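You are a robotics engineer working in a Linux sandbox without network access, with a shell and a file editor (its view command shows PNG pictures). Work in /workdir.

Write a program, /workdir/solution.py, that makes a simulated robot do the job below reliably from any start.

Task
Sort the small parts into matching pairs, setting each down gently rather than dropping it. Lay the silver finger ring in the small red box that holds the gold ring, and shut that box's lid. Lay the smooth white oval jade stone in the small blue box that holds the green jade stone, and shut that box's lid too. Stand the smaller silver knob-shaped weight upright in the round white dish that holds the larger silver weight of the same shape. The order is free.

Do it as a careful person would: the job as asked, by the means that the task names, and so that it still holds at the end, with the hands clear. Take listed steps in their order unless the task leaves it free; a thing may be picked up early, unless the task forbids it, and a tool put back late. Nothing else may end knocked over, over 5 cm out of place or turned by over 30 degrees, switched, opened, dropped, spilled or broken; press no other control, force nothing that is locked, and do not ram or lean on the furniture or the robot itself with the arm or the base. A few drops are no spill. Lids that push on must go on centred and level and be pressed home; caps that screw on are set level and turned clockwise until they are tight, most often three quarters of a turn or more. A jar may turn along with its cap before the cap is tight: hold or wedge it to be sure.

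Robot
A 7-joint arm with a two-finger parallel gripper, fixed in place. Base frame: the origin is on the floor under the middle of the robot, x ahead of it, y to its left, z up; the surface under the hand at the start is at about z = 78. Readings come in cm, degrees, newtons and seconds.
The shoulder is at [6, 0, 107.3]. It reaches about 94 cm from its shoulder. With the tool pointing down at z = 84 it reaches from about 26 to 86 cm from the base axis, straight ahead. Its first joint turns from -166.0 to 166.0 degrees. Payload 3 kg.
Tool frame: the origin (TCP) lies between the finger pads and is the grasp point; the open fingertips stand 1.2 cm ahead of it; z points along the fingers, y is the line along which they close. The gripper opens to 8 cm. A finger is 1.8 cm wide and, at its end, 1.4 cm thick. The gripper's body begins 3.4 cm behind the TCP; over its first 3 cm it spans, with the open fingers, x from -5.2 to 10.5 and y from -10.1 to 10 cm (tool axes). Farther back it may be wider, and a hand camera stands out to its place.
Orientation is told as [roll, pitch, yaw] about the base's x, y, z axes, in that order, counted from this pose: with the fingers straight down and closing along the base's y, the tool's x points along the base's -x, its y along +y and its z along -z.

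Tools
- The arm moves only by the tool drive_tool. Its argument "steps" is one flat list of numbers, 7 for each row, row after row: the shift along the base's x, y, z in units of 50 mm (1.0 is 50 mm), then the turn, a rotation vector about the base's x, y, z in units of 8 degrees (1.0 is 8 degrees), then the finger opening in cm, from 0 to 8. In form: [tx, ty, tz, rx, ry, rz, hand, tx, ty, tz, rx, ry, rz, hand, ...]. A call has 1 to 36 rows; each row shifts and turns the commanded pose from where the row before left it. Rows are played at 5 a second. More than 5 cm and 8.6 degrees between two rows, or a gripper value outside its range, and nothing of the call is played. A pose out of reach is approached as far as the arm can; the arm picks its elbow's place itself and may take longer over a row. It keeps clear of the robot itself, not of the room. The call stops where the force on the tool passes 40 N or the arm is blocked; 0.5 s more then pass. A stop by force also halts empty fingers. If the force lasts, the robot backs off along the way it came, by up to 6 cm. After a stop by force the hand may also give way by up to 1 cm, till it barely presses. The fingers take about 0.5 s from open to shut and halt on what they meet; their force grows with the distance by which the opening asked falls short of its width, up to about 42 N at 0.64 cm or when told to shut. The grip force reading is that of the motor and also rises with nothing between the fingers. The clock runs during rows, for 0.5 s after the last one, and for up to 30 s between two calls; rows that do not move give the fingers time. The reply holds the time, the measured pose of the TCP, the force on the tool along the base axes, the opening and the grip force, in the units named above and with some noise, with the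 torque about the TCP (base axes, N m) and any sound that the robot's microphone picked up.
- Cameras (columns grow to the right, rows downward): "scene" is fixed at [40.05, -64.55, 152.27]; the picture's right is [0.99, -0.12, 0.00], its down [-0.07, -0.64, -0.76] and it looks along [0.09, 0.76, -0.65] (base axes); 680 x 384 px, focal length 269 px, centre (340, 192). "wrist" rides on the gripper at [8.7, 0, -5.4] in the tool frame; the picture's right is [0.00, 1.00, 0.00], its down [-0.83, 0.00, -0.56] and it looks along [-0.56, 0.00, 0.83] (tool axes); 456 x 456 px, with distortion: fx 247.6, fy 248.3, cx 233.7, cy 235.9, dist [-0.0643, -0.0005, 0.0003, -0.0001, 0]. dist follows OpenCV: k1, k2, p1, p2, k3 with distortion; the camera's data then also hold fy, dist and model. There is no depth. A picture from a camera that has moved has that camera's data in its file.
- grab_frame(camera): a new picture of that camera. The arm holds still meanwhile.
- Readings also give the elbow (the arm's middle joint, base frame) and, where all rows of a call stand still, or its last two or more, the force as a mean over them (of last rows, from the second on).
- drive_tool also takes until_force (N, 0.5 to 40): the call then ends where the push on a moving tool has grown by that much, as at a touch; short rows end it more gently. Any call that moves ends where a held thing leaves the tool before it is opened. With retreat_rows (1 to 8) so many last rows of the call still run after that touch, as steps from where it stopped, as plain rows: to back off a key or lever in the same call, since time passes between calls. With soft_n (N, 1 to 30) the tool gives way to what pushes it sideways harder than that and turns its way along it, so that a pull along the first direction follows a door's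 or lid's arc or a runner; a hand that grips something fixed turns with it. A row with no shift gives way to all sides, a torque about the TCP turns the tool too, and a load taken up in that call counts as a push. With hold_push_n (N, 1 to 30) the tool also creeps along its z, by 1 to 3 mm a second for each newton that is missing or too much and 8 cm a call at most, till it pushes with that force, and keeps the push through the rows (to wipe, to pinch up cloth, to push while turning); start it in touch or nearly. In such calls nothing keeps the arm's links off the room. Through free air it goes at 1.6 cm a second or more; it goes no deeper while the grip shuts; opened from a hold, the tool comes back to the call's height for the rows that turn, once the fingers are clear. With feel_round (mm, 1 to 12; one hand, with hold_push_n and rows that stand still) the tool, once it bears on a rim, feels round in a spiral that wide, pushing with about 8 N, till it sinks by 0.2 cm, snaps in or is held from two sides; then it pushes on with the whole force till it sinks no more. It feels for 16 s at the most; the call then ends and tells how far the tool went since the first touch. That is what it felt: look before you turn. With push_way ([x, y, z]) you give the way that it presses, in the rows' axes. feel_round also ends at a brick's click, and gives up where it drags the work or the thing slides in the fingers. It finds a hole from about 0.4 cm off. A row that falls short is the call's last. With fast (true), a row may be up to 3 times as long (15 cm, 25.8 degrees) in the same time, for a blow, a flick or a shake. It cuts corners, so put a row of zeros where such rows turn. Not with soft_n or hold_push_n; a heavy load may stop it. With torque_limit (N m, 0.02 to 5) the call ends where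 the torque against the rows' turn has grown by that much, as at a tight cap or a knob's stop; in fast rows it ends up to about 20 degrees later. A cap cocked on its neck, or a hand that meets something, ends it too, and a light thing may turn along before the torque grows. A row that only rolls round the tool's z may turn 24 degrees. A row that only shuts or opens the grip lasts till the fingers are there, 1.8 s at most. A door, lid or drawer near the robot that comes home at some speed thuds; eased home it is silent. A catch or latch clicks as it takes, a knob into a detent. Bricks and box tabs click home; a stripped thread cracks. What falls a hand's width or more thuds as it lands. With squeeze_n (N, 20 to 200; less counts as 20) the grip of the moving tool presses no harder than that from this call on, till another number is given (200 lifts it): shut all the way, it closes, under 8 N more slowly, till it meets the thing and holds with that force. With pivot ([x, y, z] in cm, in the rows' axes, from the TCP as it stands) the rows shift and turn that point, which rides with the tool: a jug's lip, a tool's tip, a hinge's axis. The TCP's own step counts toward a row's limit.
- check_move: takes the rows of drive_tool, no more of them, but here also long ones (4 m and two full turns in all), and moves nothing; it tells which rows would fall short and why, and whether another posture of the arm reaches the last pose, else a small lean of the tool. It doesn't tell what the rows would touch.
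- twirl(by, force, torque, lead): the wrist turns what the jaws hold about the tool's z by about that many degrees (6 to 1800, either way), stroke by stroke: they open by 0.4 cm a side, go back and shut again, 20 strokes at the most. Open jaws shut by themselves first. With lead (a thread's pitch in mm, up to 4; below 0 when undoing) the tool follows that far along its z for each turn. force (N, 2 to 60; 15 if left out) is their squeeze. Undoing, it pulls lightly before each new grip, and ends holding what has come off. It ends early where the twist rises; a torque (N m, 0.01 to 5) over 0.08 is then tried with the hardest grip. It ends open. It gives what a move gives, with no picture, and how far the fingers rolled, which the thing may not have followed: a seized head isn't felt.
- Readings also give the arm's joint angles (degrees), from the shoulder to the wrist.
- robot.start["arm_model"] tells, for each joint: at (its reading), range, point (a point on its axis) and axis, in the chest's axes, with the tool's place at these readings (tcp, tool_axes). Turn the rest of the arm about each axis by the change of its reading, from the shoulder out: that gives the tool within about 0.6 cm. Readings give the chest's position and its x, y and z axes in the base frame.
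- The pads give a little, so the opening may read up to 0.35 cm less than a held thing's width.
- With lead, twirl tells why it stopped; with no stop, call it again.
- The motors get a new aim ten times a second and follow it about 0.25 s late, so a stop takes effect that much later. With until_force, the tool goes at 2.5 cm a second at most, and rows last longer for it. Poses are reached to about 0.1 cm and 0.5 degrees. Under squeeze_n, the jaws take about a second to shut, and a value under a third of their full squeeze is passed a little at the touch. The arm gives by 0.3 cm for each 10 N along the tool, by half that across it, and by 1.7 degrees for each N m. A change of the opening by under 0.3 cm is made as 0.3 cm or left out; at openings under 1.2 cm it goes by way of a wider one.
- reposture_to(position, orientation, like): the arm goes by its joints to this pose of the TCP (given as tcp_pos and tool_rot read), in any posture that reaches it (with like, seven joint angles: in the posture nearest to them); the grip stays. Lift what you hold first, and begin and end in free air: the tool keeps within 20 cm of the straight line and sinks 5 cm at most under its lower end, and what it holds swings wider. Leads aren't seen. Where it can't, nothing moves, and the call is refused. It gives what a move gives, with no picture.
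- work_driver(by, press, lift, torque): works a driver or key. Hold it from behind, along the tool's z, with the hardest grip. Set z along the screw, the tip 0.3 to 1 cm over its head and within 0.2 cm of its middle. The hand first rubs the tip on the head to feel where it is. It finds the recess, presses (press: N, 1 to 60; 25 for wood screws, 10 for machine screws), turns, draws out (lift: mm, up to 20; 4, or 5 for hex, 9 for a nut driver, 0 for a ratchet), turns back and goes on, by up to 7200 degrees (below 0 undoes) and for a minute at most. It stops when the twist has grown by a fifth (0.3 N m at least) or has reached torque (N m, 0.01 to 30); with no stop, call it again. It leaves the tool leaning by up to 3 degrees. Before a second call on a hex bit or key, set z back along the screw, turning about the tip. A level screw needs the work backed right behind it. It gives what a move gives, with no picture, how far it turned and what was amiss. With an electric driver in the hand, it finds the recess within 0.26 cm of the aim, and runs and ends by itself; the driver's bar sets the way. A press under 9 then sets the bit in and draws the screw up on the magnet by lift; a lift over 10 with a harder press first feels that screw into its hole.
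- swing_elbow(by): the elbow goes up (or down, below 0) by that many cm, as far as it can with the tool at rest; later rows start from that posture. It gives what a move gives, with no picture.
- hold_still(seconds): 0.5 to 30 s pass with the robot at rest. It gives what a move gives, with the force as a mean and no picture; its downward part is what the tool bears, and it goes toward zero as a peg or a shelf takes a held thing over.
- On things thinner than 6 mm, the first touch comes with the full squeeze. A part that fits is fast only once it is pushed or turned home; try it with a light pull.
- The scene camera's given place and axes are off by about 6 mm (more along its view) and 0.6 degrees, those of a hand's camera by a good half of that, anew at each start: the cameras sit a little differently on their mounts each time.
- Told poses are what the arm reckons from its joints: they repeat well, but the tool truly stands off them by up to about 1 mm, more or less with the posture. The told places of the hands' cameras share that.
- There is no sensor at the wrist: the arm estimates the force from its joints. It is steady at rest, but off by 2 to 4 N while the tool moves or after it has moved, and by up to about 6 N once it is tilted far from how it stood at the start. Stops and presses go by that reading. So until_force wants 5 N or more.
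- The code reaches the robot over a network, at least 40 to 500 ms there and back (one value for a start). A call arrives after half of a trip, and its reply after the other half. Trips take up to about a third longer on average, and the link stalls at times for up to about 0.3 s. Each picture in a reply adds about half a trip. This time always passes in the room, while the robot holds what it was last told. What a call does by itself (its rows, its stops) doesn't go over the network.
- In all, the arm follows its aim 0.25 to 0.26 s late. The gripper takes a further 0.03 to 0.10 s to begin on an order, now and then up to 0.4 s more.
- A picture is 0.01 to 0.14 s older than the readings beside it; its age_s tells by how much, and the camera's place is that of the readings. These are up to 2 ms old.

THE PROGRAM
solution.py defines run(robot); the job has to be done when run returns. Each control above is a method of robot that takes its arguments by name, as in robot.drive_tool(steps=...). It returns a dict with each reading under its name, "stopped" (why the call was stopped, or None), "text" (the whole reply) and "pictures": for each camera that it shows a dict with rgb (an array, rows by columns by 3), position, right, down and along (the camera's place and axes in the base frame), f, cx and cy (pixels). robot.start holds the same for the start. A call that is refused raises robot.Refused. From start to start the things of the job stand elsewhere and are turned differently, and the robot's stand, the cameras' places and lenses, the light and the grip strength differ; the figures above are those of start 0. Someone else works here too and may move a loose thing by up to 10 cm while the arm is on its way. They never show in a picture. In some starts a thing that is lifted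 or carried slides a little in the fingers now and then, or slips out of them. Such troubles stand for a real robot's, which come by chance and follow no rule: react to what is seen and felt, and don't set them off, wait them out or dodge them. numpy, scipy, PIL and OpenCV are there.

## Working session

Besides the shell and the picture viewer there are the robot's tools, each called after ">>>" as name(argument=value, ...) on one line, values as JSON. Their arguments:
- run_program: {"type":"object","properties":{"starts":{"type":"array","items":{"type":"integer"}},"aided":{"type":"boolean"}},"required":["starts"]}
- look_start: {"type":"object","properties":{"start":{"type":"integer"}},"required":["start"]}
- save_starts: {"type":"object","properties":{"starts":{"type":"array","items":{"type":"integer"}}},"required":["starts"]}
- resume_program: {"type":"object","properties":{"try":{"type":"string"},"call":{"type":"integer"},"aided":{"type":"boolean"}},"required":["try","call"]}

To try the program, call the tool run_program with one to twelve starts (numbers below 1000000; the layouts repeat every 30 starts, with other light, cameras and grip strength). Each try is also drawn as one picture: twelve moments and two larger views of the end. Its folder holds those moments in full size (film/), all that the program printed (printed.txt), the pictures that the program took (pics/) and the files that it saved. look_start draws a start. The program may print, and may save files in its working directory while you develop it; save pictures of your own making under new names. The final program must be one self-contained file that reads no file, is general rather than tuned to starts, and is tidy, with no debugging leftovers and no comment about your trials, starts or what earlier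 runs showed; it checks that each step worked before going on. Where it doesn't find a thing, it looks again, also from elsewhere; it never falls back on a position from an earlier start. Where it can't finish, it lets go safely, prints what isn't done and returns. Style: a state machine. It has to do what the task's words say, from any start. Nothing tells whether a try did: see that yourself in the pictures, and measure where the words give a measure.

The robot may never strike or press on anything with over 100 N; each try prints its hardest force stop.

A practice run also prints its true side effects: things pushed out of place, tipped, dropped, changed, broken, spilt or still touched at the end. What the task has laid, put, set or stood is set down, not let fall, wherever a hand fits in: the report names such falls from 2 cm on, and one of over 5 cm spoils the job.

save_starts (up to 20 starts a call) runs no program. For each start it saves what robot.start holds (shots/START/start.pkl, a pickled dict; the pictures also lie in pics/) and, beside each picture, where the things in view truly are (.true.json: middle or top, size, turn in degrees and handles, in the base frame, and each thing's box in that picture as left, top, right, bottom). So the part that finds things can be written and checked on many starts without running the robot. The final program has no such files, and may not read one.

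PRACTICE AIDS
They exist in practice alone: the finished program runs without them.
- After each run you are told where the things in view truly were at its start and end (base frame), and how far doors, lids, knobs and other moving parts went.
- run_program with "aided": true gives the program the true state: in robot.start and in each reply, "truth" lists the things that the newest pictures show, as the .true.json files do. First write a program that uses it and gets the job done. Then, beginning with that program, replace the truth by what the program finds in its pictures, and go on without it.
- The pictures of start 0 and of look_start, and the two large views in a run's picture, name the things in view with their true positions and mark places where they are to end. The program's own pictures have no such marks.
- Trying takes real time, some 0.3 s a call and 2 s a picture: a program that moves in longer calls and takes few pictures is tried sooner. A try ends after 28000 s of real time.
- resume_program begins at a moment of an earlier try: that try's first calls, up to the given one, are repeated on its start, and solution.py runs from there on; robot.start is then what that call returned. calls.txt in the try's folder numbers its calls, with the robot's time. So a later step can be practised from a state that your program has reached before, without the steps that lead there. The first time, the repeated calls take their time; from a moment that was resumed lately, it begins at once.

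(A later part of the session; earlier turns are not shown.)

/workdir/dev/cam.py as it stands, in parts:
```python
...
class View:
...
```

View /workdir/dev/v1.png

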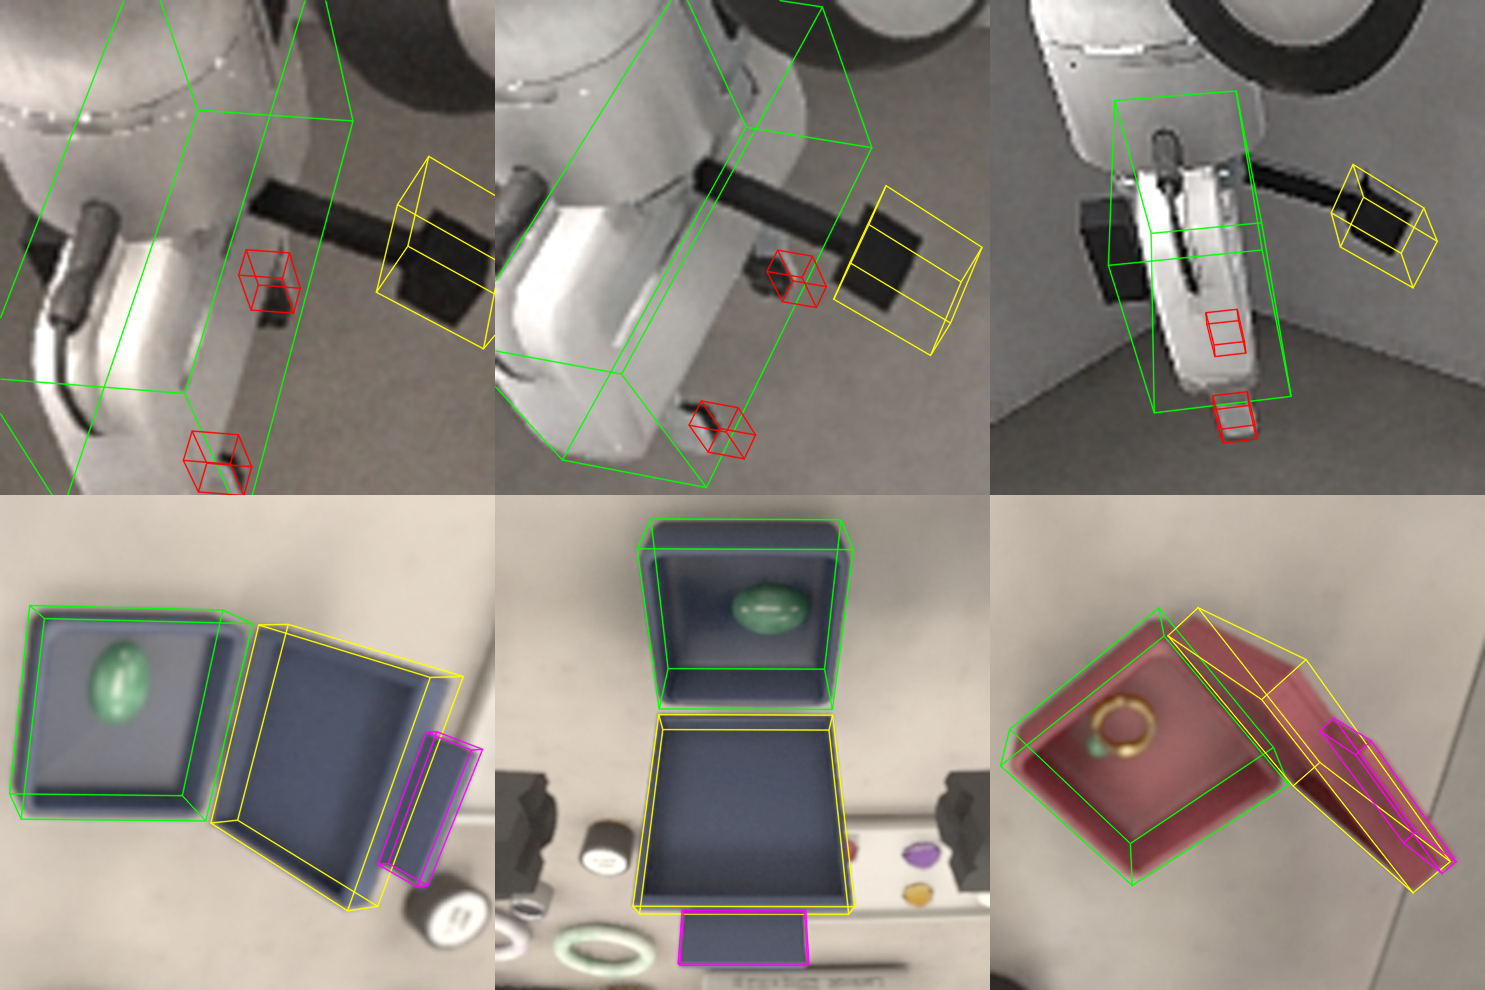

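```bash
cd /workdir
cat > solution.py <<'E'
import numpy as np, pickle
from scipy.spatial.transform import Rotation as Rot
R0=np.diag([-1.,1,-1]); SH=np.array([6.,0])
def rot(yaw,lean): return Rot.from_euler('yz',[-lean,yaw],degrees=True).as_matrix()@R0
def u(a): return np.array([np.cos(np.radians(a)),np.sin(np.radians(a))])
def az(p): return np.degrees(np.arctan2(p[1],p[0]-6))
class A:
    def __init__(s,r):
        s.r=r; s.L=r.start; s.q=np.array([*s.L['tcp_pos'],0.,0.]); s.log=[]; s.truth={}; s.add(r.start); s.g=8.
    def add(s,L):
        for t in L.get('truth',[]): s.truth[(t['name'],tuple(t.get('centre',t.get('top'))))]=t
    def go(s,xy,z,yaw,lean=0,g=None):
        if g is not None: s.g=g
        yaw=az(xy)+(yaw-az(xy)+119)%360-119
        q=np.array([*xy,z,yaw,lean],float); d=q-s.q
        n=int(max(1,np.ceil(np.linalg.norm(d[:3])/3.5),np.ceil(np.hypot(d[3],d[4])/7.5))); rows=[]
        for i in range(n):
            a,b=s.q+d*i/n,s.q+d*(i+1)/n
            rows.append([*((b-a)[:3]/5),*(Rot.from_matrix(rot(*b[3:])@rot(*a[3:]).T).as_rotvec(degrees=True)/8),s.g])
        for i in range(0,n,36): s.L=s.r.drive_tool(steps=[float(v) for r in rows[i:i+36] for v in r])
        s.q=q
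        if s.L['stopped'] or np.linalg.norm(q[:3]-s.L['tcp_pos'])>0.4: print('!!',q.round(1),s.L['tcp_pos'],s.L['tool_rot'],s.L['text'][-200:]); raise RuntimeError
        if abs(s.L['joint angles'][2])>40: print('swing',q.round(1),s.L['joint angles'],s.L['elbow'])
    def snap(s,name):
        r=s.r.grab_frame(camera='wrist'); s.add(r); s.log.append((name,r['pictures']['wrist'],{k:s.L[k] for k in ('tcp_pos','tool_rot','gripper_width','joint angles')}))
def run(robot):
    a=A(robot)
    try: go(a)
    except RuntimeError: pass
    pickle.dump((a.log,list(a.truth.values())),open('log.pkl','wb'))
def go(a):
    T=lambda n:[t for t in a.truth.values() if t['name']==n]
    a0=az(a.q); a.go(SH+29*u(a0),a.q[2],0)
    for d in (35,0,-35):
        b=np.clip(a0,-65,65)+d; a.go(SH+29*u(b),112,b,5); a.snap('wide')
    bl=T('blue box lid')[0]; bb=min(T('stone box'),key=lambda t:np.hypot(*(np.array(t['centre'])-bl['centre'])[:2]))
    N=bb['yaw']+90; n=u(N); t=u(N-90); d=(np.array(bb['centre'][:2])-SH)@n-14
    for s in np.arange(-24,70,11):
        p=SH+n*(d+0)+t*s
        if az(p)<113 and np.hypot(*(p-SH))<78: a.go(p,99,N,10); a.snap('front')
    for s in np.arange(60,-5,-15):
        p=SH+n*(d+16)+t*s
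        if np.hypot(*(p-SH))<76: a.go(p,99,N,-15); a.snap('top')
    def near(c,name,yaw,low):
        c=np.array(c[:2]); r=np.hypot(*(c-SH)); lean=max(0,(r-77)*2.6)
        a.go(c-3*u(yaw),92,yaw,min(lean,25)); a.snap(name)
        lids=[np.array(t['centre'][:2]) for t in T('blue box lid')+T('red box lid')]
        if low and min(np.hypot(*(l-c)) for l in lids)>(14 if name!='box' else 0):
            a.go(c-(2 if name=='box' else 1)*u(yaw),low,yaw,lean); a.snap(name+'_low'); a.go(c-3*u(yaw),92,yaw,min(lean,25))
    w=[t for t in T('test weight') if t['size'][2]<3.5][0]['centre']; near(w,'weight',az(w),86)
    dd=T('gel dish')[0]['top']; near(dd,'dish',az(dd)+15,87)
    j=[t for t in T('jade stone') if t['size'][0]>3.1][0]['centre']; near(j,'jade',N+15,85)
    near(bb['centre'],'box',N,85)
    r=[t for t in T('ring') if t['centre'][2]<78.6]
    if r: near(r[0]['centre'],'ring',az(r[0]['centre'])+60,84)
    rb=[t for t in T('stone box') if t is not bb and t['centre']!=bb['centre']][0]; near(rb['centre'],'box',rb['yaw']+90,85)
E
cp solution.py dev/collect.py
```

```text
(no output)
```

>>> run_program(starts=[1,12,19,21,14,17], aided=true)

```text
start 1: the program ran to its end; ended at 68 s after 61 calls; force stops 0; side effects: none; picture: runs/009_start1/film.png
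truly, at the start (base frame, cm): ring middle [37.1, 44.2, 78.4], turned 150.0 degrees; stone box middle [2.0, 52.6, 79.3], turned -139.0 degrees; red box lid middle [5.5, 48.6, 84.5], turned to 105.0 degrees (shut 0.0, open 105.0); jade stone middle [20.4, 76.3, 78.9], turned 148.0 degrees; stone box middle [37.0, 54.0, 79.3], turned 0.0 degrees; blue box lid middle [37.0, 59.3, 84.5], turned to 105.0 degrees (shut 0.0, open 105.0); test weight middle [27.9, 42.5, 79.6], turned -53.0 degrees; gel dish top [55.0, 54.0, 78.4], turned 0.0 degrees; jade stone middle [36.0, 54.0, 78.9], turned 0.0 degrees; test weight middle [53.5, 54.0, 80.4], turned 0.0 degrees; desiccant dish middle [55.0, 54.0, 80.0], turned 0.0 degrees; ruby stone middle [31.4, 70.6, 79.0], turned 54.0 degrees; amethyst stone middle [26.5, 70.9, 79.1], turned 7.0 degrees; ring middle [2.8, 53.6, 78.8], turned -139.0 degrees; turquoise stone middle [38.0, 71.2, 78.8], turned 101.0 degrees; reference mirror middle [45.0, 70.0, 79.0], turned 0.0 degrees
truly, at the end (base frame, cm): ring middle [37.1, 44.2, 78.4], turned 150.0 degrees; stone box middle [2.0, 52.6, 79.3], turned -139.0 degrees; red box lid middle [5.5, 48.6, 84.5], turned to 105.0 degrees (shut 0.0, open 105.0); jade stone middle [20.4, 76.3, 78.9], turned 148.0 degrees; stone box middle [37.0, 54.0, 79.3], turned 0.0 degrees; blue box lid middle [37.0, 59.3, 84.5], turned to 105.0 degrees (shut 0.0, open 105.0); test weight middle [27.9, 42.5, 79.6], turned -53.0 degrees; gel dish top [55.0, 54.0, 78.4], turned 0.0 degrees; ring middle [2.8, 53.6, 78.8], turned -139.0 degrees; microscope lamp switch middle [-12.8, 59.4, 81.5], turned to -12.0 degrees (shut -12.0, open 12.0); test ticket middle [12.0, 73.5, 78.0], turned 3.0 degrees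; gem microscope middle [-18.7, 75.5, 91.1], turned 0.0 degrees; amethyst stone middle [26.5, 70.9, 79.1], turned 7.0 degrees; citrine stone middle [25.7, 75.8, 79.0], turned -165.0 degrees; sorting tray middle [29.0, 73.5, 78.6], turned 0.0 degrees; ruby stone middle [31.4, 70.6, 79.0], turned 54.0 degrees
truly, parts that move: red box lid turns from 0 (shut) to 105 (open) degrees: 105 at the start, 105 to 105 on the way, 105 at the end; blue box lid turns from 0 (shut) to 105 (open) degrees: 105 at the start, 105 to 105 on the way, 105 at the end; focus knob turns from -90 (shut) to 180 (open) degrees: -0.8 at the start, -0.8 to -0.8 on the way, -0.8 at the end; microscope lamp switch turns from -12 (shut) to 12 (open) degrees: -12 at the start, -12 to -12 on the way, -12 at the end; diamond tester power button slides from 0 (shut) to 2 (open) mm: -0 at the start, -0 to -0 on the way, -0 at the end
swing [26.5 39.8 92.  62.7  0. ] [102.5, -2.8, -40.1, 146.9, -2.7, 35.3, 2.4] [10.19, 5.8, 139.23]
swing [26.5 39.8 92.  62.7  0. ] [107.7, -3.0, -45.1, 146.8, -3.6, 35.5, 3.3] [10.32, 5.71, 139.2]

start 12: the program ran to its end; ended at 54 s after 43 calls; force stops 0; side effects: none; picture: runs/009_start12/film.png
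truly, at the start (base frame, cm): ring middle [60.2, 23.3, 78.4], turned -133.0 degrees; stone box middle [36.9, 39.7, 79.3], turned -174.0 degrees; red box lid middle [37.5, 34.5, 84.5], turned to 105.0 degrees (shut 0.0, open 105.0); jade stone middle [68.4, 39.6, 78.9], turned 103.0 degrees; stone box middle [64.3, 12.0, 79.3], turned -45.0 degrees; blue box lid middle [68.1, 15.8, 84.5], turned to 105.0 degrees (shut 0.0, open 105.0); test weight middle [57.4, 16.8, 79.6], turned 9.0 degrees; gel dish top [77.1, -0.7, 78.4], turned -45.0 degrees; focus knob middle [30.9, 58.9, 97.7], turned to -0.8 degrees (shut -90.0, open 180.0); microscope head middle [34.7, 64.5, 112.2], slid to -0.0 (shut -0.6, open 1.2); microscope lamp switch middle [33.0, 51.1, 81.5], turned to -12.0 degrees (shut -12.0, open 12.0); ring middle [38.1, 40.1, 78.8], turned -174.0 degrees; gem microscope middle [40.2, 66.7, 91.1], turned -45.0 degrees; test ticket middle [60.5, 43.5, 78.0], turned -42.0 degrees
truly, at the end (base frame, cm): jade stone middle [68.4, 39.6, 78.9], turned 103.0 degrees; stone box middle [64.3, 12.0, 79.3], turned -45.0 degrees; blue box lid middle [68.1, 15.8, 84.5], turned to 105.0 degrees (shut 0.0, open 105.0); test weight middle [57.4, 16.8, 79.6], turned 9.0 degrees; citrine stone middle [71.7, 35.4, 79.0], turned 150.0 degrees; amethyst stone middle [68.9, 31.4, 79.1], turned -38.0 degrees; sorting tray middle [72.5, 31.5, 78.6], turned -45.0 degrees; test ticket middle [60.5, 43.5, 78.0], turned -42.0 degrees; ruby stone middle [72.1, 27.7, 79.0], turned 9.0 degrees; quartz stone middle [76.4, 30.6, 79.0], turned -163.0 degrees; sapphire stone middle [80.5, 27.4, 78.9], turned -116.0 degrees; turquoise stone middle [77.2, 23.4, 78.8], turned 56.0 degrees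; crumpled tissue middle [85.4, 33.5, 78.8]; tare button middle [91.2, 38.2, 82.4], slid to -0.0 (shut 0.0, open 0.2); reference mirror middle [81.3, 17.7, 79.0], turned -45.0 degrees; balance middle [93.3, 48.1, 81.4], turned -45.0 degrees
truly, parts that move: red box lid turns from 0 (shut) to 105 (open) degrees: 105 at the start, 105 to 105 on the way, 105 at the end; blue box lid turns from 0 (shut) to 105 (open) degrees: 105 at the start, 105 to 105 on the way, 105 at the end; focus knob turns from -90 (shut) to 180 (open) degrees: -0.8 at the start, -0.8 to -0.8 on the way, -0.8 at the end; microscope head slides from -6 (shut) to 12 (open) mm: -0 at the start, -0 to -0 on the way, -0 at the end; microscope lamp switch turns from -12 (shut) to 12 (open) degrees: -12 at the start, -12 to -12 on the way, -12 at the end; cabinet plus button slides from 0 (shut) to 2 (open) mm: -0 at the start, -0 to -0 on the way, -0 at the end; cabinet minus button slides from 0 (shut) to 2 (open) mm: -0 at the start, -0 to -0 on the way, -0 at the end; cabinet drying button slides from 0 (shut) to 2 (open) mm: -0 at the start, -0 to -0 on the way, -0 at the end
swing [45.4 11.1 99.  45.  10. ] [58.4, -29.5, -46.9, 155.7, -25.8, 39.4, -11.8] [5.59, -12.21, 137.59]
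swing [53.2  3.3 99.  45.  10. ] [65.7, -20.8, -63.9, 144.2, -19.1, 39.3, -28.5] [9.5, -10.2, 138.12]
swing [60.9 -4.4 99.  45.  10. ] [97.3, -14.6, -102.3, 129.1, -10.0, 41.7, -44.0] [15.19, -8.5, 137.4]
swing [ 68.7 -12.2  99.   45.   10. ] [114.1, -31.2, -120.6, 108.5, -23.8, 51.0, -42.3] [20.6, -15.3, 132.19]
swing [ 76.5 -20.   99.   45.   10. ] [126.3, -45.9, -129.7, 81.4, -28.3, 62.6, -47.7] [26.71, -17.49, 125.48]
swing [ 74.4   4.7  99.   45.  -15. ] [153.3, -47.5, -128.9, 74.4, -42.0, 89.0, -19.7] [32.79, -6.29, 124.82]
swing [ 63.8  15.4  99.   45.  -15. ] [147.4, -35.1, -119.5, 99.4, -35.4, 80.6, -6.3] [28.01, -5.5, 130.82]
swing [ 53.2  26.   99.   45.  -15. ] [147.8, -27.9, -110.4, 112.7, -28.8, 75.7, 5.6] [24.78, -2.71, 133.91]
swing [ 42.6  36.6  99.   45.  -15. ] [157.0, -26.0, -105.6, 117.0, -24.0, 73.4, 18.8] [23.71, 1.11, 134.69]
swing [54.5 15.9 92.  18.1  0. ] [128.7, -19.4, -111.0, 133.9, -27.1, 42.4, 19.2] [20.3, -5.5, 136.09]
swing [74.2 -1.4 92.  14.4  0. ] [140.0, -43.8, -131.8, 93.5, -36.5, 59.8, 5.1] [29.81, -11.91, 126.31]
swing [76.1 -0.9 87.  14.4  0. ] [142.6, -52.3, -132.4, 88.3, -43.1, 59.0, 7.7] [32.3, -12.4, 122.2]
swing [74.2 -1.4 92.  14.4  0. ] [137.3, -46.0, -127.8, 93.5, -40.5, 61.1, 7.1] [29.7, -12.99, 125.6]
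swing [66.9 37.  92.  60.   0. ] [163.9, -71.3, -102.5, 81.6, -69.5, 81.1, 1.6] [37.52, -0.69, 115.7]
!! [67.9 38.7 85.  60.   0. ] [67.13, 37.6, 89.49] [-0.1, 0.0, 60.1] ; short by 2.3 cm and 0.0 degrees)
joints allow a turn about the tool's z of: [110.0, -210.0]
chest position: [0.01, 0.01, 107.3]
chest axes: [[1.0, -0.0001, 0.0], [0.0001, 1.0, 0.0], [0.0, 0.0, 1.0]]

start 19: the program ran to its end; ended at 26 s after 22 calls; force stops 0; side effects: none; picture: runs/009_start19/film.png
truly, at the start (base frame, cm): ring middle [37.7, 60.8, 78.4], turned 80.0 degrees; stone box middle [4.8, 65.7, 79.3], turned 32.0 degrees; red box lid middle [2.0, 70.2, 84.5], turned to 105.0 degrees (shut 0.0, open 105.0); jade stone middle [25.4, 76.3, 78.9], turned 148.0 degrees; stone box middle [42.0, 54.0, 79.3], turned 0.0 degrees; blue box lid middle [42.0, 59.3, 84.5], turned to 105.0 degrees (shut 0.0, open 105.0); test weight middle [37.8, 45.5, 79.6], turned 115.0 degrees; gel dish top [60.0, 54.0, 78.4], turned 0.0 degrees; focus knob middle [-14.8, 63.5, 97.7], turned to -0.8 degrees (shut -90.0, open 180.0); zoom knob middle [-9.9, 65.9, 111.9], turned to 0.0 degrees (shut 0.0, open 180.0); microscope head middle [-16.1, 70.2, 112.2], slid to -0.0 (shut -0.6, open 1.2); microscope lamp switch middle [-7.8, 59.4, 81.5], turned to -12.0 degrees (shut -12.0, open 12.0); gem microscope middle [-13.7, 75.5, 91.1], turned 0.0 degrees; ring middle [3.9, 64.9, 78.8], turned 32.0 degrees
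truly, at the end (base frame, cm): ring middle [37.7, 60.8, 78.4], turned 80.0 degrees; stone box middle [4.8, 65.7, 79.3], turned 32.0 degrees; red box lid middle [2.0, 70.2, 84.5], turned to 105.0 degrees (shut 0.0, open 105.0); jade stone middle [25.4, 76.3, 78.9], turned 148.0 degrees; stone box middle [42.0, 54.0, 79.3], turned 0.0 degrees; blue box lid middle [42.0, 59.3, 84.5], turned to 105.0 degrees (shut 0.0, open 105.0); test weight middle [37.8, 45.5, 79.6], turned 115.0 degrees; gel dish top [60.0, 54.0, 78.4], turned 0.0 degrees; test weight middle [58.5, 54.0, 80.4], turned 0.0 degrees; desiccant dish middle [60.0, 54.0, 80.0], turned 0.0 degrees; jade stone middle [41.0, 54.0, 78.9], turned 0.0 degrees; diamond tester middle [63.1, 70.5, 79.0], turned 0.0 degrees; diamond tester power button middle [58.0, 70.5, 80.1], slid to -0.0 (shut 0.0, open 0.2); rubber stamp middle [77.5, 71.0, 81.9], turned -17.0 degrees; reference mirror middle [50.0, 70.0, 79.0], turned 0.0 degrees; ink pad middle [90.0, 71.8, 78.8], turned -90.0 degrees
truly, parts that move: red box lid turns from 0 (shut) to 105 (open) degrees: 105 at the start, 105 to 105 on the way, 105 at the end; blue box lid turns from 0 (shut) to 105 (open) degrees: 105 at the start, 105 to 105 on the way, 105 at the end; focus knob turns from -90 (shut) to 180 (open) degrees: -0.8 at the start, -0.8 to -0.8 on the way, -0.8 at the end; zoom knob turns from 0 (shut) to 180 (open) degrees: 0 at the start, 0 to 0 on the way, 0 at the end; microscope head slides from -6 (shut) to 12 (open) mm: -0 at the start, -0 to -0 on the way, -0 at the end; microscope lamp switch turns from -12 (shut) to 12 (open) degrees: -12 at the start, -12 to -12 on the way, -12 at the end; cabinet plus button slides from 0 (shut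) to 2 (open) mm: -0 at the start, -0 to -0 on the way, -0 at the end; diamond tester power button slides from 0 (shut) to 2 (open) mm: -0 at the start, -0 to -0 on the way, -0 at the end
swing [15. 40. 99. 90. 10.] [123.6, -31.0, -50.1, 155.3, -33.1, 40.4, 10.4] [17.79, -6.32, 137.12]
swing [26. 40. 99. 90. 10.] [123.4, -29.0, -62.9, 148.4, -32.5, 41.1, -4.4] [18.7, -6.01, 136.79]
swing [37. 40. 99. 90. 10.] [133.1, -25.6, -81.8, 137.1, -28.7, 42.4, -18.9] [20.6, -3.6, 136.3]
swing [48. 40. 99. 90. 10.] [149.7, -29.8, -103.5, 121.7, -29.7, 47.5, -27.9] [25.0, -1.81, 133.8]
swing [59. 40. 99. 90. 10.] [161.0, -42.0, -114.5, 101.1, -35.9, 57.0, -33.0] [30.79, -0.6, 128.51]
!! [70. 40. 99. 90. 10.] [67.93, 39.93, 98.98] [-0.1, -10.0, 90.0]  short by 2.1 cm and 0.0 degrees)
joints allow a turn about the tool's z of: [140.0, -180.0]
chest position: [0.02, -0.01, 107.3]
chest axes: [[1.0, -0.0002, 0.0], [0.0002, 1.0, 0.0], [0.0, 0.0, 1.0]]

start 21: the program ran to its end; ended at 30 s after 22 calls; force stops 0; side effects: none; picture: runs/009_start21/film.png
truly, at the start (base frame, cm): ring middle [48.9, 48.2, 78.4], turned 145.0 degrees; stone box middle [11.4, 59.3, 79.3], turned 63.0 degrees; red box lid middle [6.7, 61.7, 84.5], turned to 105.0 degrees (shut 0.0, open 105.0); jade stone middle [30.4, 81.3, 78.9], turned 148.0 degrees; stone box middle [47.0, 59.0, 79.3], turned 0.0 degrees; blue box lid middle [47.0, 64.3, 84.5], turned to 105.0 degrees (shut 0.0, open 105.0); test weight middle [73.7, 57.9, 79.6], turned 46.0 degrees; gel dish top [65.0, 59.0, 78.4], turned 0.0 degrees
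truly, at the end (base frame, cm): ring middle [48.9, 48.2, 78.4], turned 145.0 degrees; stone box middle [11.4, 59.3, 79.3], turned 63.0 degrees; red box lid middle [6.7, 61.7, 84.5], turned to 105.0 degrees (shut 0.0, open 105.0); jade stone middle [30.4, 81.3, 78.9], turned 148.0 degrees; stone box middle [47.0, 59.0, 79.3], turned 0.0 degrees; blue box lid middle [47.0, 64.3, 84.5], turned to 105.0 degrees (shut 0.0, open 105.0); test weight middle [73.7, 57.9, 79.6], turned 46.0 degrees; gel dish top [65.0, 59.0, 78.4], turned 0.0 degrees; test weight middle [63.5, 59.0, 80.4], turned 0.0 degrees; desiccant dish middle [65.0, 59.0, 80.0], turned 0.0 degrees; jade stone middle [46.0, 59.0, 78.9], turned 0.0 degrees; diamond tester power button middle [63.0, 75.5, 80.1], slid to -0.0 (shut 0.0, open 0.2); reference mirror middle [55.0, 75.0, 79.0], turned 0.0 degrees; diamond tester middle [68.1, 75.5, 79.0], turned 0.0 degrees; turquoise stone middle [48.0, 76.2, 78.8], turned 101.0 degrees; ruby stone middle [41.4, 75.6, 79.0], turned 54.0 degrees
truly, parts that move: red box lid turns from 0 (shut) to 105 (open) degrees: 105 at the start, 105 to 105 on the way, 105 at the end; blue box lid turns from 0 (shut) to 105 (open) degrees: 105 at the start, 105 to 105 on the way, 105 at the end; focus knob turns from -90 (shut) to 180 (open) degrees: -0.8 at the start, -0.8 to -0.8 on the way, -0.8 at the end; microscope lamp switch turns from -12 (shut) to 12 (open) degrees: -12 at the start, -12 to -12 on the way, -12 at the end; cabinet plus button slides from 0 (shut) to 2 (open) mm: -0 at the start, -0 to -0 on the way, -0 at the end; cabinet minus button slides from 0 (shut) to 2 (open) mm: -0 at the start, -0 to -0 on the way, -0 at the end; cabinet drying button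 slides from 0 (shut) to 2 (open) mm: -0 at the start, -0 to -0 on the way, -0 at the end; diamond tester power button slides from 0 (shut) to 2 (open) mm: -0 at the start, -0 to -0 on the way, -0 at the end
swing [ 4. 45. 99. 90. 10.] [135.0, -19.0, -44.2, 149.7, -22.8, 35.7, 18.9] [13.41, 0.8, 139.11]
swing [15. 45. 99. 90. 10.] [130.8, -20.3, -54.3, 148.0, -23.9, 36.3, 5.2] [15.28, -0.51, 138.61]
swing [26. 45. 99. 90. 10.] [133.2, -17.5, -68.7, 141.6, -19.5, 37.1, -11.2] [16.2, 0.4, 138.31]
swing [37. 45. 99. 90. 10.] [153.5, -15.3, -98.4, 130.8, -14.2, 39.4, -26.0] [18.19, 3.1, 137.49]
swing [48. 45. 99. 90. 10.] [161.8, -33.8, -110.1, 114.1, -32.6, 49.6, -23.2] [27.31, 1.2, 131.99]
swing [59. 45. 99. 90. 10.] [163.7, -61.8, -100.9, 91.4, -57.8, 70.1, -21.1] [35.71, -0.22, 120.79]
!! [ 51.  61.  99.  90. -15.] [58.86, 45.51, 99.02] [0.1, -9.4, 90.0] ulder); short by 2.5 cm and 3.0 degrees)
joints allow a turn about the tool's z of: [130.0, -190.0]
chest position: [0.01, -0.0, 107.31]
chest axes: [[1.0, 0.0, 0.0], [0.0, 1.0, 0.0], [0.0, 0.0, 1.0]]

start 14: the program ran to its end; ended at 73 s after 62 calls; force stops 0; side effects: none; picture: runs/009_start14/film.png
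truly, at the start (base frame, cm): ring middle [58.5, -15.2, 78.4], turned 35.0 degrees; stone box middle [49.8, 1.1, 79.3], turned -63.0 degrees; red box lid middle [54.5, 3.5, 84.5], turned to 105.0 degrees (shut 0.0, open 105.0); jade stone middle [71.3, -20.4, 78.9], turned 58.0 degrees; stone box middle [49.0, -37.0, 79.3], turned -90.0 degrees; blue box lid middle [54.3, -37.0, 84.5], turned to 105.0 degrees (shut 0.0, open 105.0); test weight middle [57.2, -46.0, 79.6], turned -81.0 degrees; gel dish top [49.0, -55.0, 78.4], turned -90.0 degrees; jade stone middle [49.0, -36.0, 78.9], turned -90.0 degrees; amethyst stone middle [65.9, -26.5, 79.1], turned -83.0 degrees; ruby stone middle [65.6, -31.4, 79.0], turned -36.0 degrees; sorting tray middle [68.5, -29.0, 78.6], turned -90.0 degrees; turquoise stone middle [66.1, -38.0, 78.8], turned 11.0 degrees; citrine stone middle [70.8, -25.7, 79.0], turned 105.0 degrees; test weight middle [49.0, -53.5, 80.4], turned -90.0 degrees; quartz stone middle [70.7, -32.4, 79.0], turned 152.0 degrees
truly, at the end (base frame, cm): ring middle [58.5, -15.2, 78.4], turned 35.0 degrees; stone box middle [49.8, 1.1, 79.3], turned -63.0 degrees; red box lid middle [54.5, 3.5, 84.5], turned to 105.0 degrees (shut 0.0, open 105.0); jade stone middle [71.3, -20.4, 78.9], turned 58.0 degrees; stone box middle [49.0, -37.0, 79.3], turned -90.0 degrees; blue box lid middle [54.3, -37.0, 84.5], turned to 105.0 degrees (shut 0.0, open 105.0); test weight middle [57.2, -46.0, 79.6], turned -81.0 degrees; gel dish top [49.0, -55.0, 78.4], turned -90.0 degrees; ring middle [49.1, 2.1, 78.8], turned -63.0 degrees; microscope lamp switch middle [54.4, 12.8, 81.5], turned to -12.0 degrees (shut -12.0, open 12.0); test ticket middle [68.5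, -12.0, 78.0], turned -87.0 degrees; gem microscope middle [70.5, 18.7, 91.1], turned -90.0 degrees; microscope head middle [65.2, 21.1, 112.2], slid to -0.0 (shut -0.6, open 1.2); amethyst stone middle [65.9, -26.5, 79.1], turned -83.0 degrees; citrine stone middle [70.8, -25.7, 79.0], turned 105.0 degrees; jade stone middle [49.0, -36.0, 78.9], turned -90.0 degrees
truly, parts that move: red box lid turns from 0 (shut) to 105 (open) degrees: 105 at the start, 105 to 105 on the way, 105 at the end; blue box lid turns from 0 (shut) to 105 (open) degrees: 105 at the start, 105 to 105 on the way, 105 at the end; zoom knob turns from 0 (shut) to 180 (open) degrees: 0 at the start, 0 to 0 on the way, 0 at the end; focus knob turns from -90 (shut) to 180 (open) degrees: -0.8 at the start, -0.8 to -0.8 on the way, -0.8 at the end; microscope head slides from -6 (shut) to 12 (open) mm: -0 at the start, -0 to -0 on the way, -0 at the end; microscope lamp switch turns from -12 (shut) to 12 (open) degrees: -12 at the start, -12 to -12 on the way, -12 at the end; cabinet plus button slides from 0 (shut) to 2 (open) mm: -0 at the start, -0 to -0 on the way, -0 at the end; cabinet minus button slides from 0 (shut) to 2 (open) mm: -0 at the start, -0 to -0 on the way, -0 at the end
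9.   0.  10.] [37.3, -75.8, -79.8, 130.0, -70.3, 78.9, -12.1] [-13.19, -24.8, 116.49]
swing [ 35. -53.  99.  -0.  10.] [46.3, -75.6, -84.6, 110.6, -70.6, 80.8, -22.9] [-9.11, -27.71, 115.88]
swing [ 35. -64.  99.   0.  10.] [59.2, -76.2, -89.1, 85.6, -70.4, 83.9, -35.2] [-2.62, -30.59, 114.91]
swing [ 51. -60.  99.   0. -15.] [105.5, -71.5, -105.7, 42.4, -74.7, 105.9, -35.2] [21.9, -27.43, 115.2]
swing [ 51. -45.  99.   0. -15.] [83.9, -65.2, -94.4, 88.3, -67.8, 101.5, -9.7] [11.08, -29.71, 120.01]
swing [ 51. -30.  99.  -0. -15.] [78.8, -64.1, -86.6, 109.9, -62.6, 99.2, 8.3] [8.6, -29.3, 121.5]
swing [ 51. -15.  99.   0. -15.] [82.7, -63.1, -81.9, 122.6, -56.9, 95.8, 25.3] [10.6, -28.52, 122.62]
swing [ 51.   0.  99.   0. -15.] [95.0, -60.9, -80.6, 127.4, -51.5, 90.8, 41.3] [16.49, -26.11, 123.79]
swing [ 55.  -44.   92.  -41.9   0. ] [80.9, -68.5, -100.0, 96.4, -68.9, 78.5, 35.0] [9.29, -30.81, 117.6]
swing [ 46.6 -53.2  92.  -37.    0. ] [71.8, -69.7, -99.8, 93.7, -69.8, 79.5, 18.9] [4.32, -31.19, 116.89]
swing [ 48.2 -54.4  87.  -37.    0. ] [76.5, -73.3, -104.6, 88.9, -72.3, 76.4, 18.3] [6.59, -31.89, 114.39]
swing [ 46.6 -53.2  92.  -37.    0. ] [71.5, -69.8, -99.6, 94.0, -70.1, 79.5, 19.2] [4.19, -31.2, 116.9]
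swing [ 68.4 -21.2  92.   15.    0. ] [103.9, -71.9, -97.2, 95.8, -72.5, 81.7, 2.5] [21.21, -27.51, 116.1]
swing [ 70.3 -20.7  85.   15.    0. ] [108.9, -76.3, -103.6, 91.8, -76.3, 76.7, 2.7] [23.69, -26.91, 112.9]
swing [ 68.4 -21.2  92.   15.    0. ] [103.8, -71.9, -97.2, 95.9, -72.5, 81.5, 2.6] [21.19, -27.49, 116.11]
swing [ 46. -37.  92.  -0.   0.] [61.5, -69.5, -91.4, 121.6, -72.8, 78.4, 1.1] [-0.91, -29.99, 118.2]
swing [ 47. -37.  85.   0.   0.] [65.6, -72.8, -99.6, 120.5, -79.6, 73.4, 3.1] [0.7, -31.17, 115.29]
swing [ 46. -37.  92.  -0.   0.] [61.4, -69.3, -91.4, 121.9, -72.9, 78.2, 1.3] [-1.0, -30.0, 118.29]
swing [ 56.3 -17.3  92.   43.9   0. ] [83.4, -71.0, -90.1, 124.3, -74.4, 79.5, -17.7] [10.69, -30.59, 117.58]
swing [ 57.8 -15.9  84.   43.9   0. ] [89.3, -74.6, -99.8, 122.2, -81.8, 73.9, -14.7] [13.71, -30.9, 114.31]
swing [ 56.3 -17.3  92.   43.9   0. ] [83.4, -70.9, -90.1, 124.1, -74.2, 79.4, -17.7] [10.8, -30.61, 117.62]
swing [47.1 -0.3 92.  27.   0. ] [82.6, -67.2, -83.2, 146.8, -72.0, 75.0, 21.8] [10.4, -29.6, 120.49]
swing [48.   0.2 85.  27.   0. ] [89.1, -67.2, -95.7, 145.1, -81.0, 68.6, 24.5] [13.71, -29.59, 118.79]
swing [47.1 -0.3 92.  27.   0. ] [82.4, -66.5, -83.2, 146.9, -71.4, 74.3, 21.3] [10.29, -29.4, 120.8]

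start 17: the program ran to its end; ended at 76 s after 55 calls; force stops 0; side effects: none; picture: runs/009_start17/film.png
truly, at the start (base frame, cm): ring middle [34.8, 61.3, 78.4], turned 10.0 degrees; stone box middle [2.3, 44.8, 79.3], turned -160.0 degrees; red box lid middle [4.1, 39.8, 84.5], turned to 105.0 degrees (shut 0.0, open 105.0); jade stone middle [20.4, 76.3, 78.9], turned 148.0 degrees; stone box middle [37.0, 54.0, 79.3], turned 0.0 degrees; blue box lid middle [37.0, 59.3, 84.5], turned to 105.0 degrees (shut 0.0, open 105.0); test weight middle [45.8, 49.5, 79.6], turned 1.0 degrees; gel dish top [55.0, 54.0, 78.4], turned 0.0 degrees; ring middle [3.4, 45.4, 78.8], turned -160.0 degrees; zoom knob middle [-14.9, 65.9, 111.9], turned to 0.0 degrees (shut 0.0, open 180.0); microscope lamp switch middle [-12.8, 59.4, 81.5], turned to -12.0 degrees (shut -12.0, open 12.0); focus knob middle [-19.8, 63.5, 97.7], turned to -0.8 degrees (shut -90.0, open 180.0); test ticket middle [12.0, 73.5, 78.0], turned 3.0 degrees; jade stone middle [36.0, 54.0, 78.9], turned 0.0 degrees; amethyst stone middle [26.5, 70.9, 79.1], turned 7.0 degrees; microscope head middle [-21.1, 70.2, 112.2], slid to -0.0 (shut -0.6, open 1.2)
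truly, at the end (base frame, cm): ring middle [34.8, 61.3, 78.4], turned 10.0 degrees; stone box middle [2.3, 44.8, 79.3], turned -160.0 degrees; red box lid middle [4.1, 39.8, 84.5], turned to 105.0 degrees (shut 0.0, open 105.0); jade stone middle [20.4, 76.3, 78.9], turned 148.0 degrees; stone box middle [37.0, 54.0, 79.3], turned 0.0 degrees; blue box lid middle [37.0, 59.3, 84.5], turned to 105.0 degrees (shut 0.0, open 105.0); test weight middle [45.8, 49.5, 79.6], turned 1.0 degrees; gel dish top [55.0, 54.0, 78.4], turned 0.0 degrees; ring middle [3.4, 45.4, 78.8], turned -160.0 degrees; microscope lamp switch middle [-12.8, 59.4, 81.5], turned to -12.0 degrees (shut -12.0, open 12.0); focus knob middle [-19.8, 63.5, 97.7], turned to -0.8 degrees (shut -90.0, open 180.0); test ticket middle [12.0, 73.5, 78.0], turned 3.0 degrees; zoom knob middle [-14.9, 65.9, 111.9], turned to 0.0 degrees (shut 0.0, open 180.0); gem microscope middle [-18.7, 75.5, 91.1], turned 0.0 degrees; amethyst stone middle [26.5, 70.9, 79.1], turned 7.0 degrees; jade stone middle [36.0, 54.0, 78.9], turned 0.0 degrees
truly, parts that move: red box lid turns from 0 (shut) to 105 (open) degrees: 105 at the start, 105 to 105 on the way, 105 at the end; blue box lid turns from 0 (shut) to 105 (open) degrees: 105 at the start, 105 to 105 on the way, 105 at the end; zoom knob turns from 0 (shut) to 180 (open) degrees: 0 at the start, 0 to 0 on the way, 0 at the end; microscope lamp switch turns from -12 (shut) to 12 (open) degrees: -12 at the start, -12 to -12 on the way, -12 at the end; focus knob turns from -90 (shut) to 180 (open) degrees: -0.8 at the start, -0.8 to -0.8 on the way, -0.8 at the end; microscope head slides from -6 (shut) to 12 (open) mm: -0 at the start, -0 to -0 on the way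, -0 at the end; diamond tester power button slides from 0 (shut) to 2 (open) mm: -0 at the start, -0 to -0 on the way, -0 at the end
swing [37. 40. 99. 90. 10.] [97.9, -6.2, -47.1, 138.8, 3.1, 37.8, -41.4] [11.7, 3.0, 139.31]
swing [48. 40. 99. 90. 10.] [93.7, 12.9, -53.1, 122.4, 25.1, 45.9, -65.1] [11.81, 12.31, 136.99]
swing [59. 40. 99. 90. 10.] [76.0, 29.9, -47.2, 101.4, 36.2, 57.1, -76.1] [16.91, 18.5, 131.92]
swing [70. 40. 99. 90. 10.] [57.7, 46.9, -41.9, 72.5, 41.1, 69.5, -77.8] [25.19, 20.1, 124.4]
swing [ 51.  56.  99.  90. -15.] [78.4, 52.9, -44.3, 60.6, 23.0, 88.1, -48.3] [17.39, 26.99, 121.57]
swing [ 36.  56.  99.  90. -15.] [103.1, 37.6, -50.4, 90.1, 20.1, 78.2, -40.3] [6.89, 24.3, 129.11]
swing [ 21.  56.  99.  90. -15.] [121.5, 27.2, -52.0, 103.8, 16.6, 74.3, -26.3] [1.61, 19.6, 133.1]
swing [  6.  56.  99.  90. -15.] [135.1, 22.2, -49.9, 108.1, 16.2, 73.4, -11.4] [-1.5, 16.41, 134.51]
swing [43.9 47.2 92.  51.2  0. ] [101.7, 33.2, -54.8, 113.1, 34.8, 52.0, -22.7] [8.3, 22.19, 131.11]
swing [53.6 51.3 92.  62.8  0. ] [82.7, 46.1, -46.4, 88.2, 36.5, 61.8, -35.5] [15.31, 25.8, 125.11]
swing [54.5 53.1 87.  62.8  0. ] [78.7, 52.5, -42.2, 82.9, 38.3, 59.5, -34.9] [16.99, 27.09, 121.7]
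swing [53.6 51.3 92.  62.8  0. ] [82.8, 45.8, -46.3, 88.5, 36.4, 61.4, -35.5] [15.3, 25.71, 125.2]
swing [37. 51. 92. 90.  0.] [103.4, 27.2, -47.3, 116.0, 27.2, 48.0, -49.5] [7.41, 20.29, 132.9]
swing [37. 52. 85. 90.  0.] [98.6, 36.0, -41.1, 113.8, 34.7, 42.9, -53.4] [7.79, 24.19, 129.22]
swing [37. 51. 92. 90.  0.] [103.9, 27.5, -47.9, 115.8, 27.6, 48.2, -49.7] [7.29, 20.42, 132.79]
```

```bash
cd /workdir
cat > dev/sheet.py <<'E'
import pickle,sys,cv2,numpy as np
log,truth=pickle.load(open(sys.argv[1],'rb'))
names=sys.argv[2].split(','); S=int(sys.argv[3]); C=int(sys.argv[4])
ims=[cv2.resize(p['rgb'][:,:,::-1],(S,S),interpolation=cv2.INTER_AREA) for n,p,_ in log if n in names]
while len(ims)%C: ims.append(ims[0]*0)
cv2.imwrite('dev/v1.png',np.vstack([np.hstack(ims[i:i+C]) for i in range(0,len(ims),C)]))
E
python3 dev/sheet.py runs/009_start14/log.pkl wide,front,top 380 4
```

```text
(no output)
```

View /workdir/dev/v1.png

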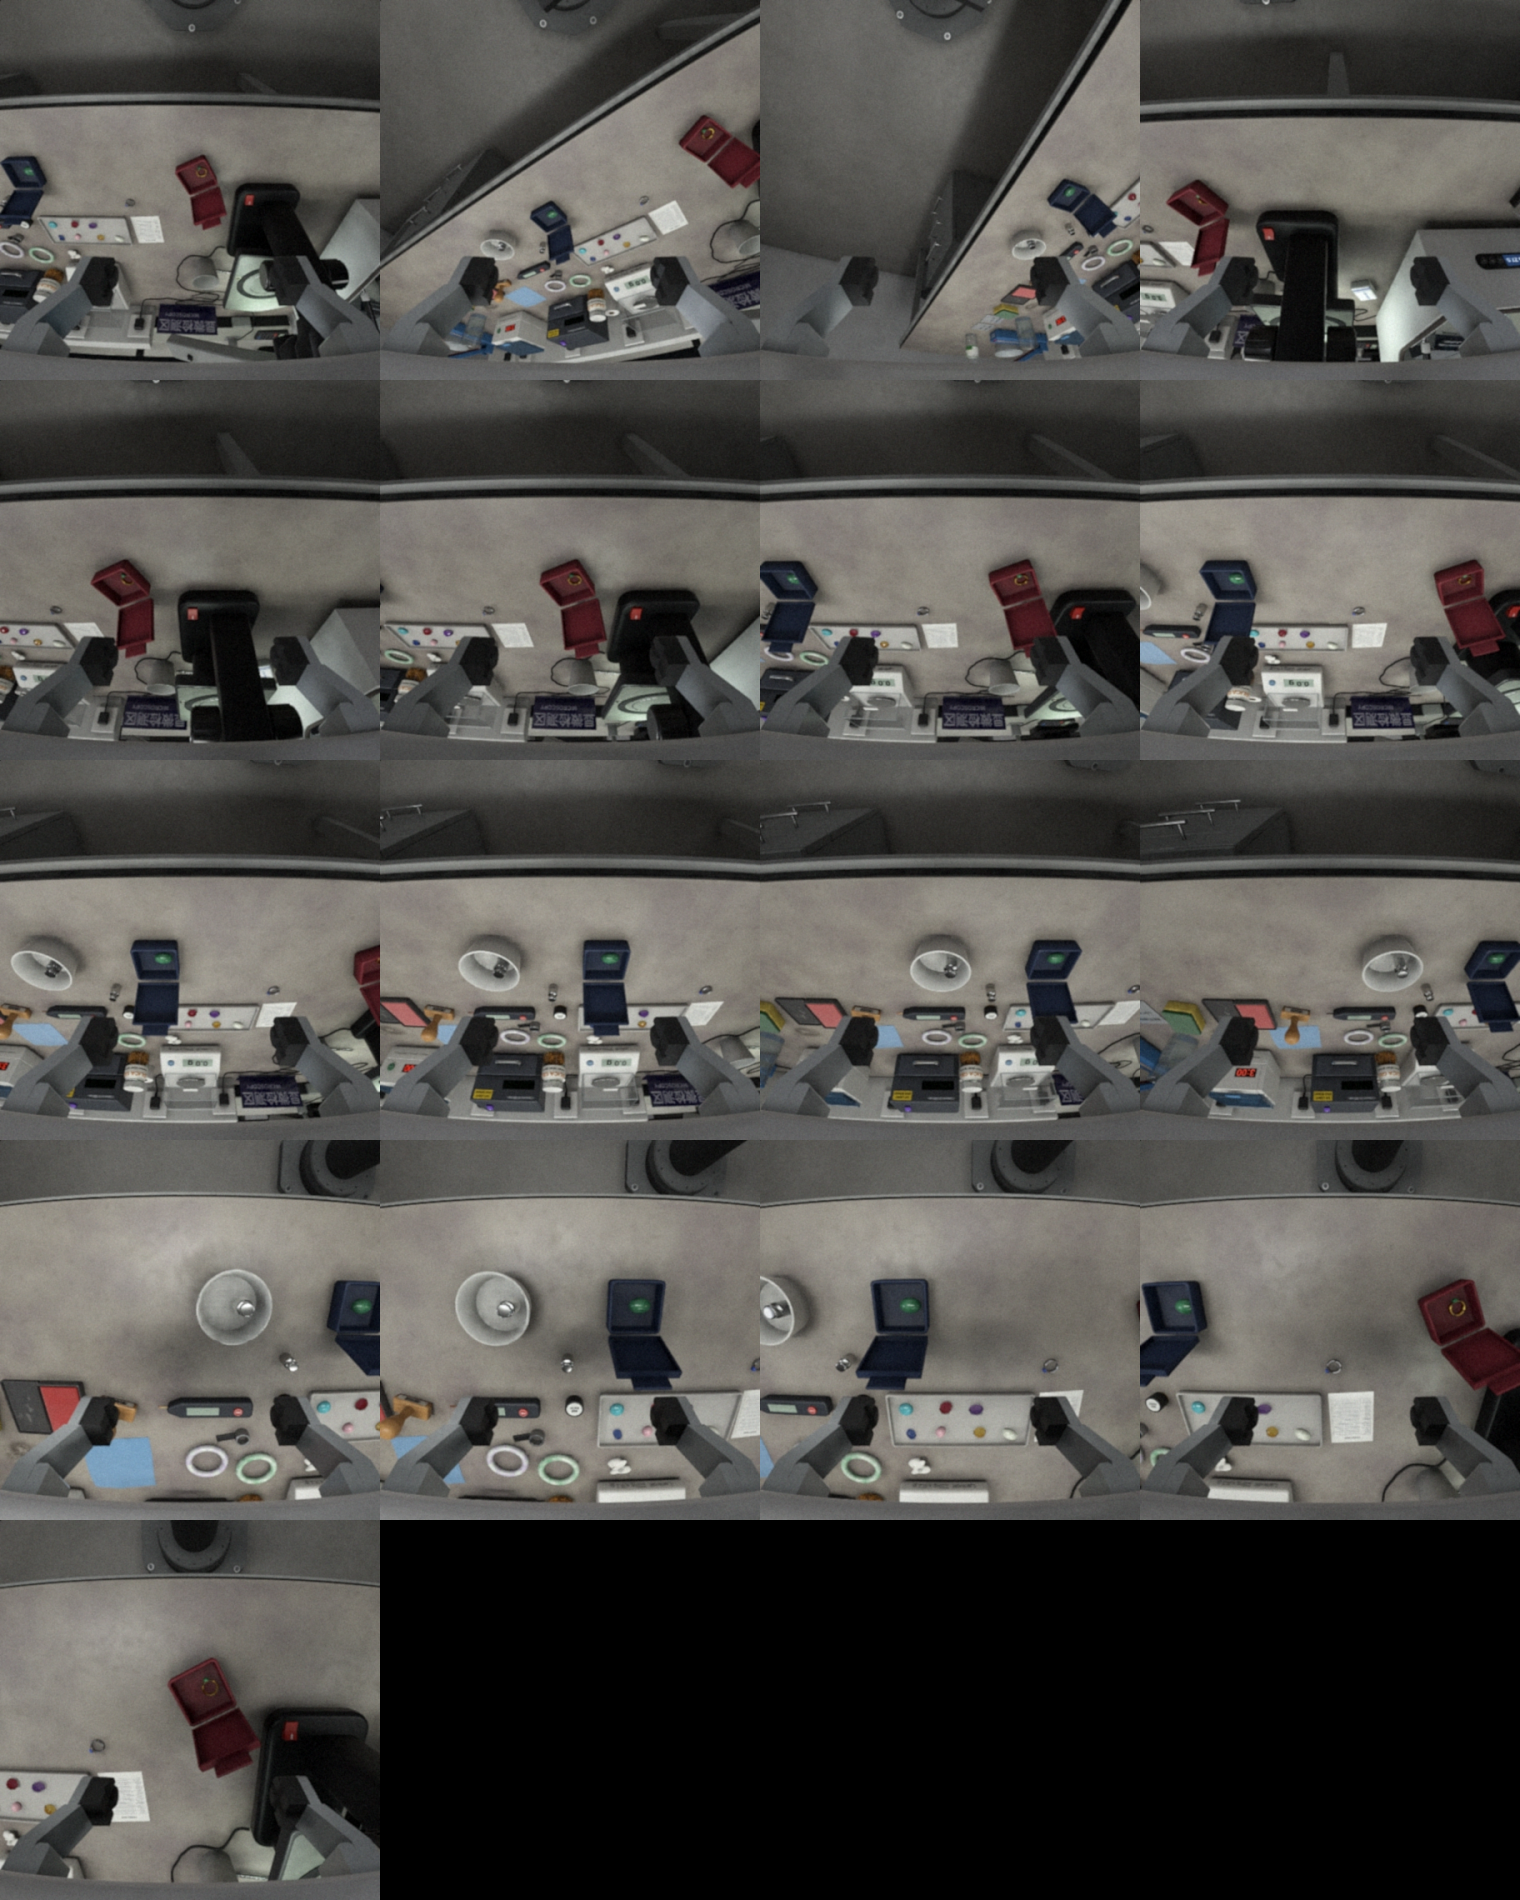

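```bash
cd /workdir; cat > dev/t3.py <<'E'
import sys; sys.path.insert(0,'dev')
from cam import *; import pickle,time
def cloud(V):
    sg=cv2.StereoSGBM_create(0,192,5,P1=200,P2=1600,disp12MaxDiff=1,uniquenessRatio=10,speckleWindowSize=60,speckleRange=2,mode=cv2.STEREO_SGBM_MODE_HH)
    U=[]
    for v in V:
        g=cv2.GaussianBlur(cv2.cvtColor(v.rgb,cv2.COLOR_RGB2GRAY),(0,0),0.8); g=np.uint8(255*np.sqrt(g/255))
        U.append(cv2.undistort(g,v.K,v.D))
    pad=lambda a:cv2.copyMakeBorder(a,0,0,192,0,cv2.BORDER_CONSTANT)
    def disp(i,j):
        b=(V[j].p-V[i].p)@V[i].R[:,0]; f=1 if b>0 else -1
        d=sg.compute(pad(U[i][:,::f]),pad(U[j][:,::f]))[:,192:][:,::f]/16
        return d/abs(b)
    P=[]
    hand=np.zeros((456,456),bool); hand[300:,:145]=1; hand[300:,320:]=1; hand[430:]=1
    for i in range(1,len(V)-1):
        a,b=disp(i,i-1),disp(i,i+1); gx=np.abs(cv2.Sobel(U[i],cv2.CV_32F,1,0))/8
        ok=(a>2)&(abs(a-b)<0.2)&~hand&(cv2.blur(gx,(3,3))>2.5)
        r,c=np.nonzero(ok); v=V[i]; z=v.K[0,0]/((a+b)/2)[ok]
        P.append(np.c_[(c-v.K[0,2])/v.K[0,0]*z,(r-v.K[1,2])/v.K[1,1]*z,z]@v.R.T+v.p)
    return np.vstack(P)
ims=[]
for s,bb,yaw in ((14,(49,-37),-90),(12,(64.3,12),-45),(19,(42,54),0),(17,(37,54),0)):
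    log,T=pickle.load(open(f'runs/009_start{s}/log.pkl','rb'))
    t=time.time();P=cloud([View(p) for n,p,_ in log if n=='front']); print(len(P),time.time()-t)
    P[:,:2]=(P[:,:2]-bb)@Rot.from_euler('z',yaw,degrees=True).as_matrix()[:2,:2]
    P=P[P[:,2]>81]; P=P[np.argsort(P[:,2])]
    im=np.zeros((350,650,3),np.uint8)
    for u in range(-80,50,10): im[:,(u+80)*5]=50
    for v in range(-20,50,10): im[349-(v+20)*5]=50
    col=cv2.applyColorMap(np.uint8(np.clip((P[:,2]-80)*12,0,255))[:,None],cv2.COLORMAP_JET)[:,0]
    for p,c in zip(P,col): cv2.circle(im,(int((p[0]+80)*5),349-int((p[1]+20)*5)),1,c.tolist(),-1)
    ims.append(im)
cv2.imwrite('dev/v1.png',np.vstack([np.hstack(ims[:2]),np.hstack(ims[2:])]))
E
python3 dev/t3.py
```

```text
46771 2.3479161262512207
48093 2.312894821166992
33531 1.6369822025299072
40176 2.04231333732605
```

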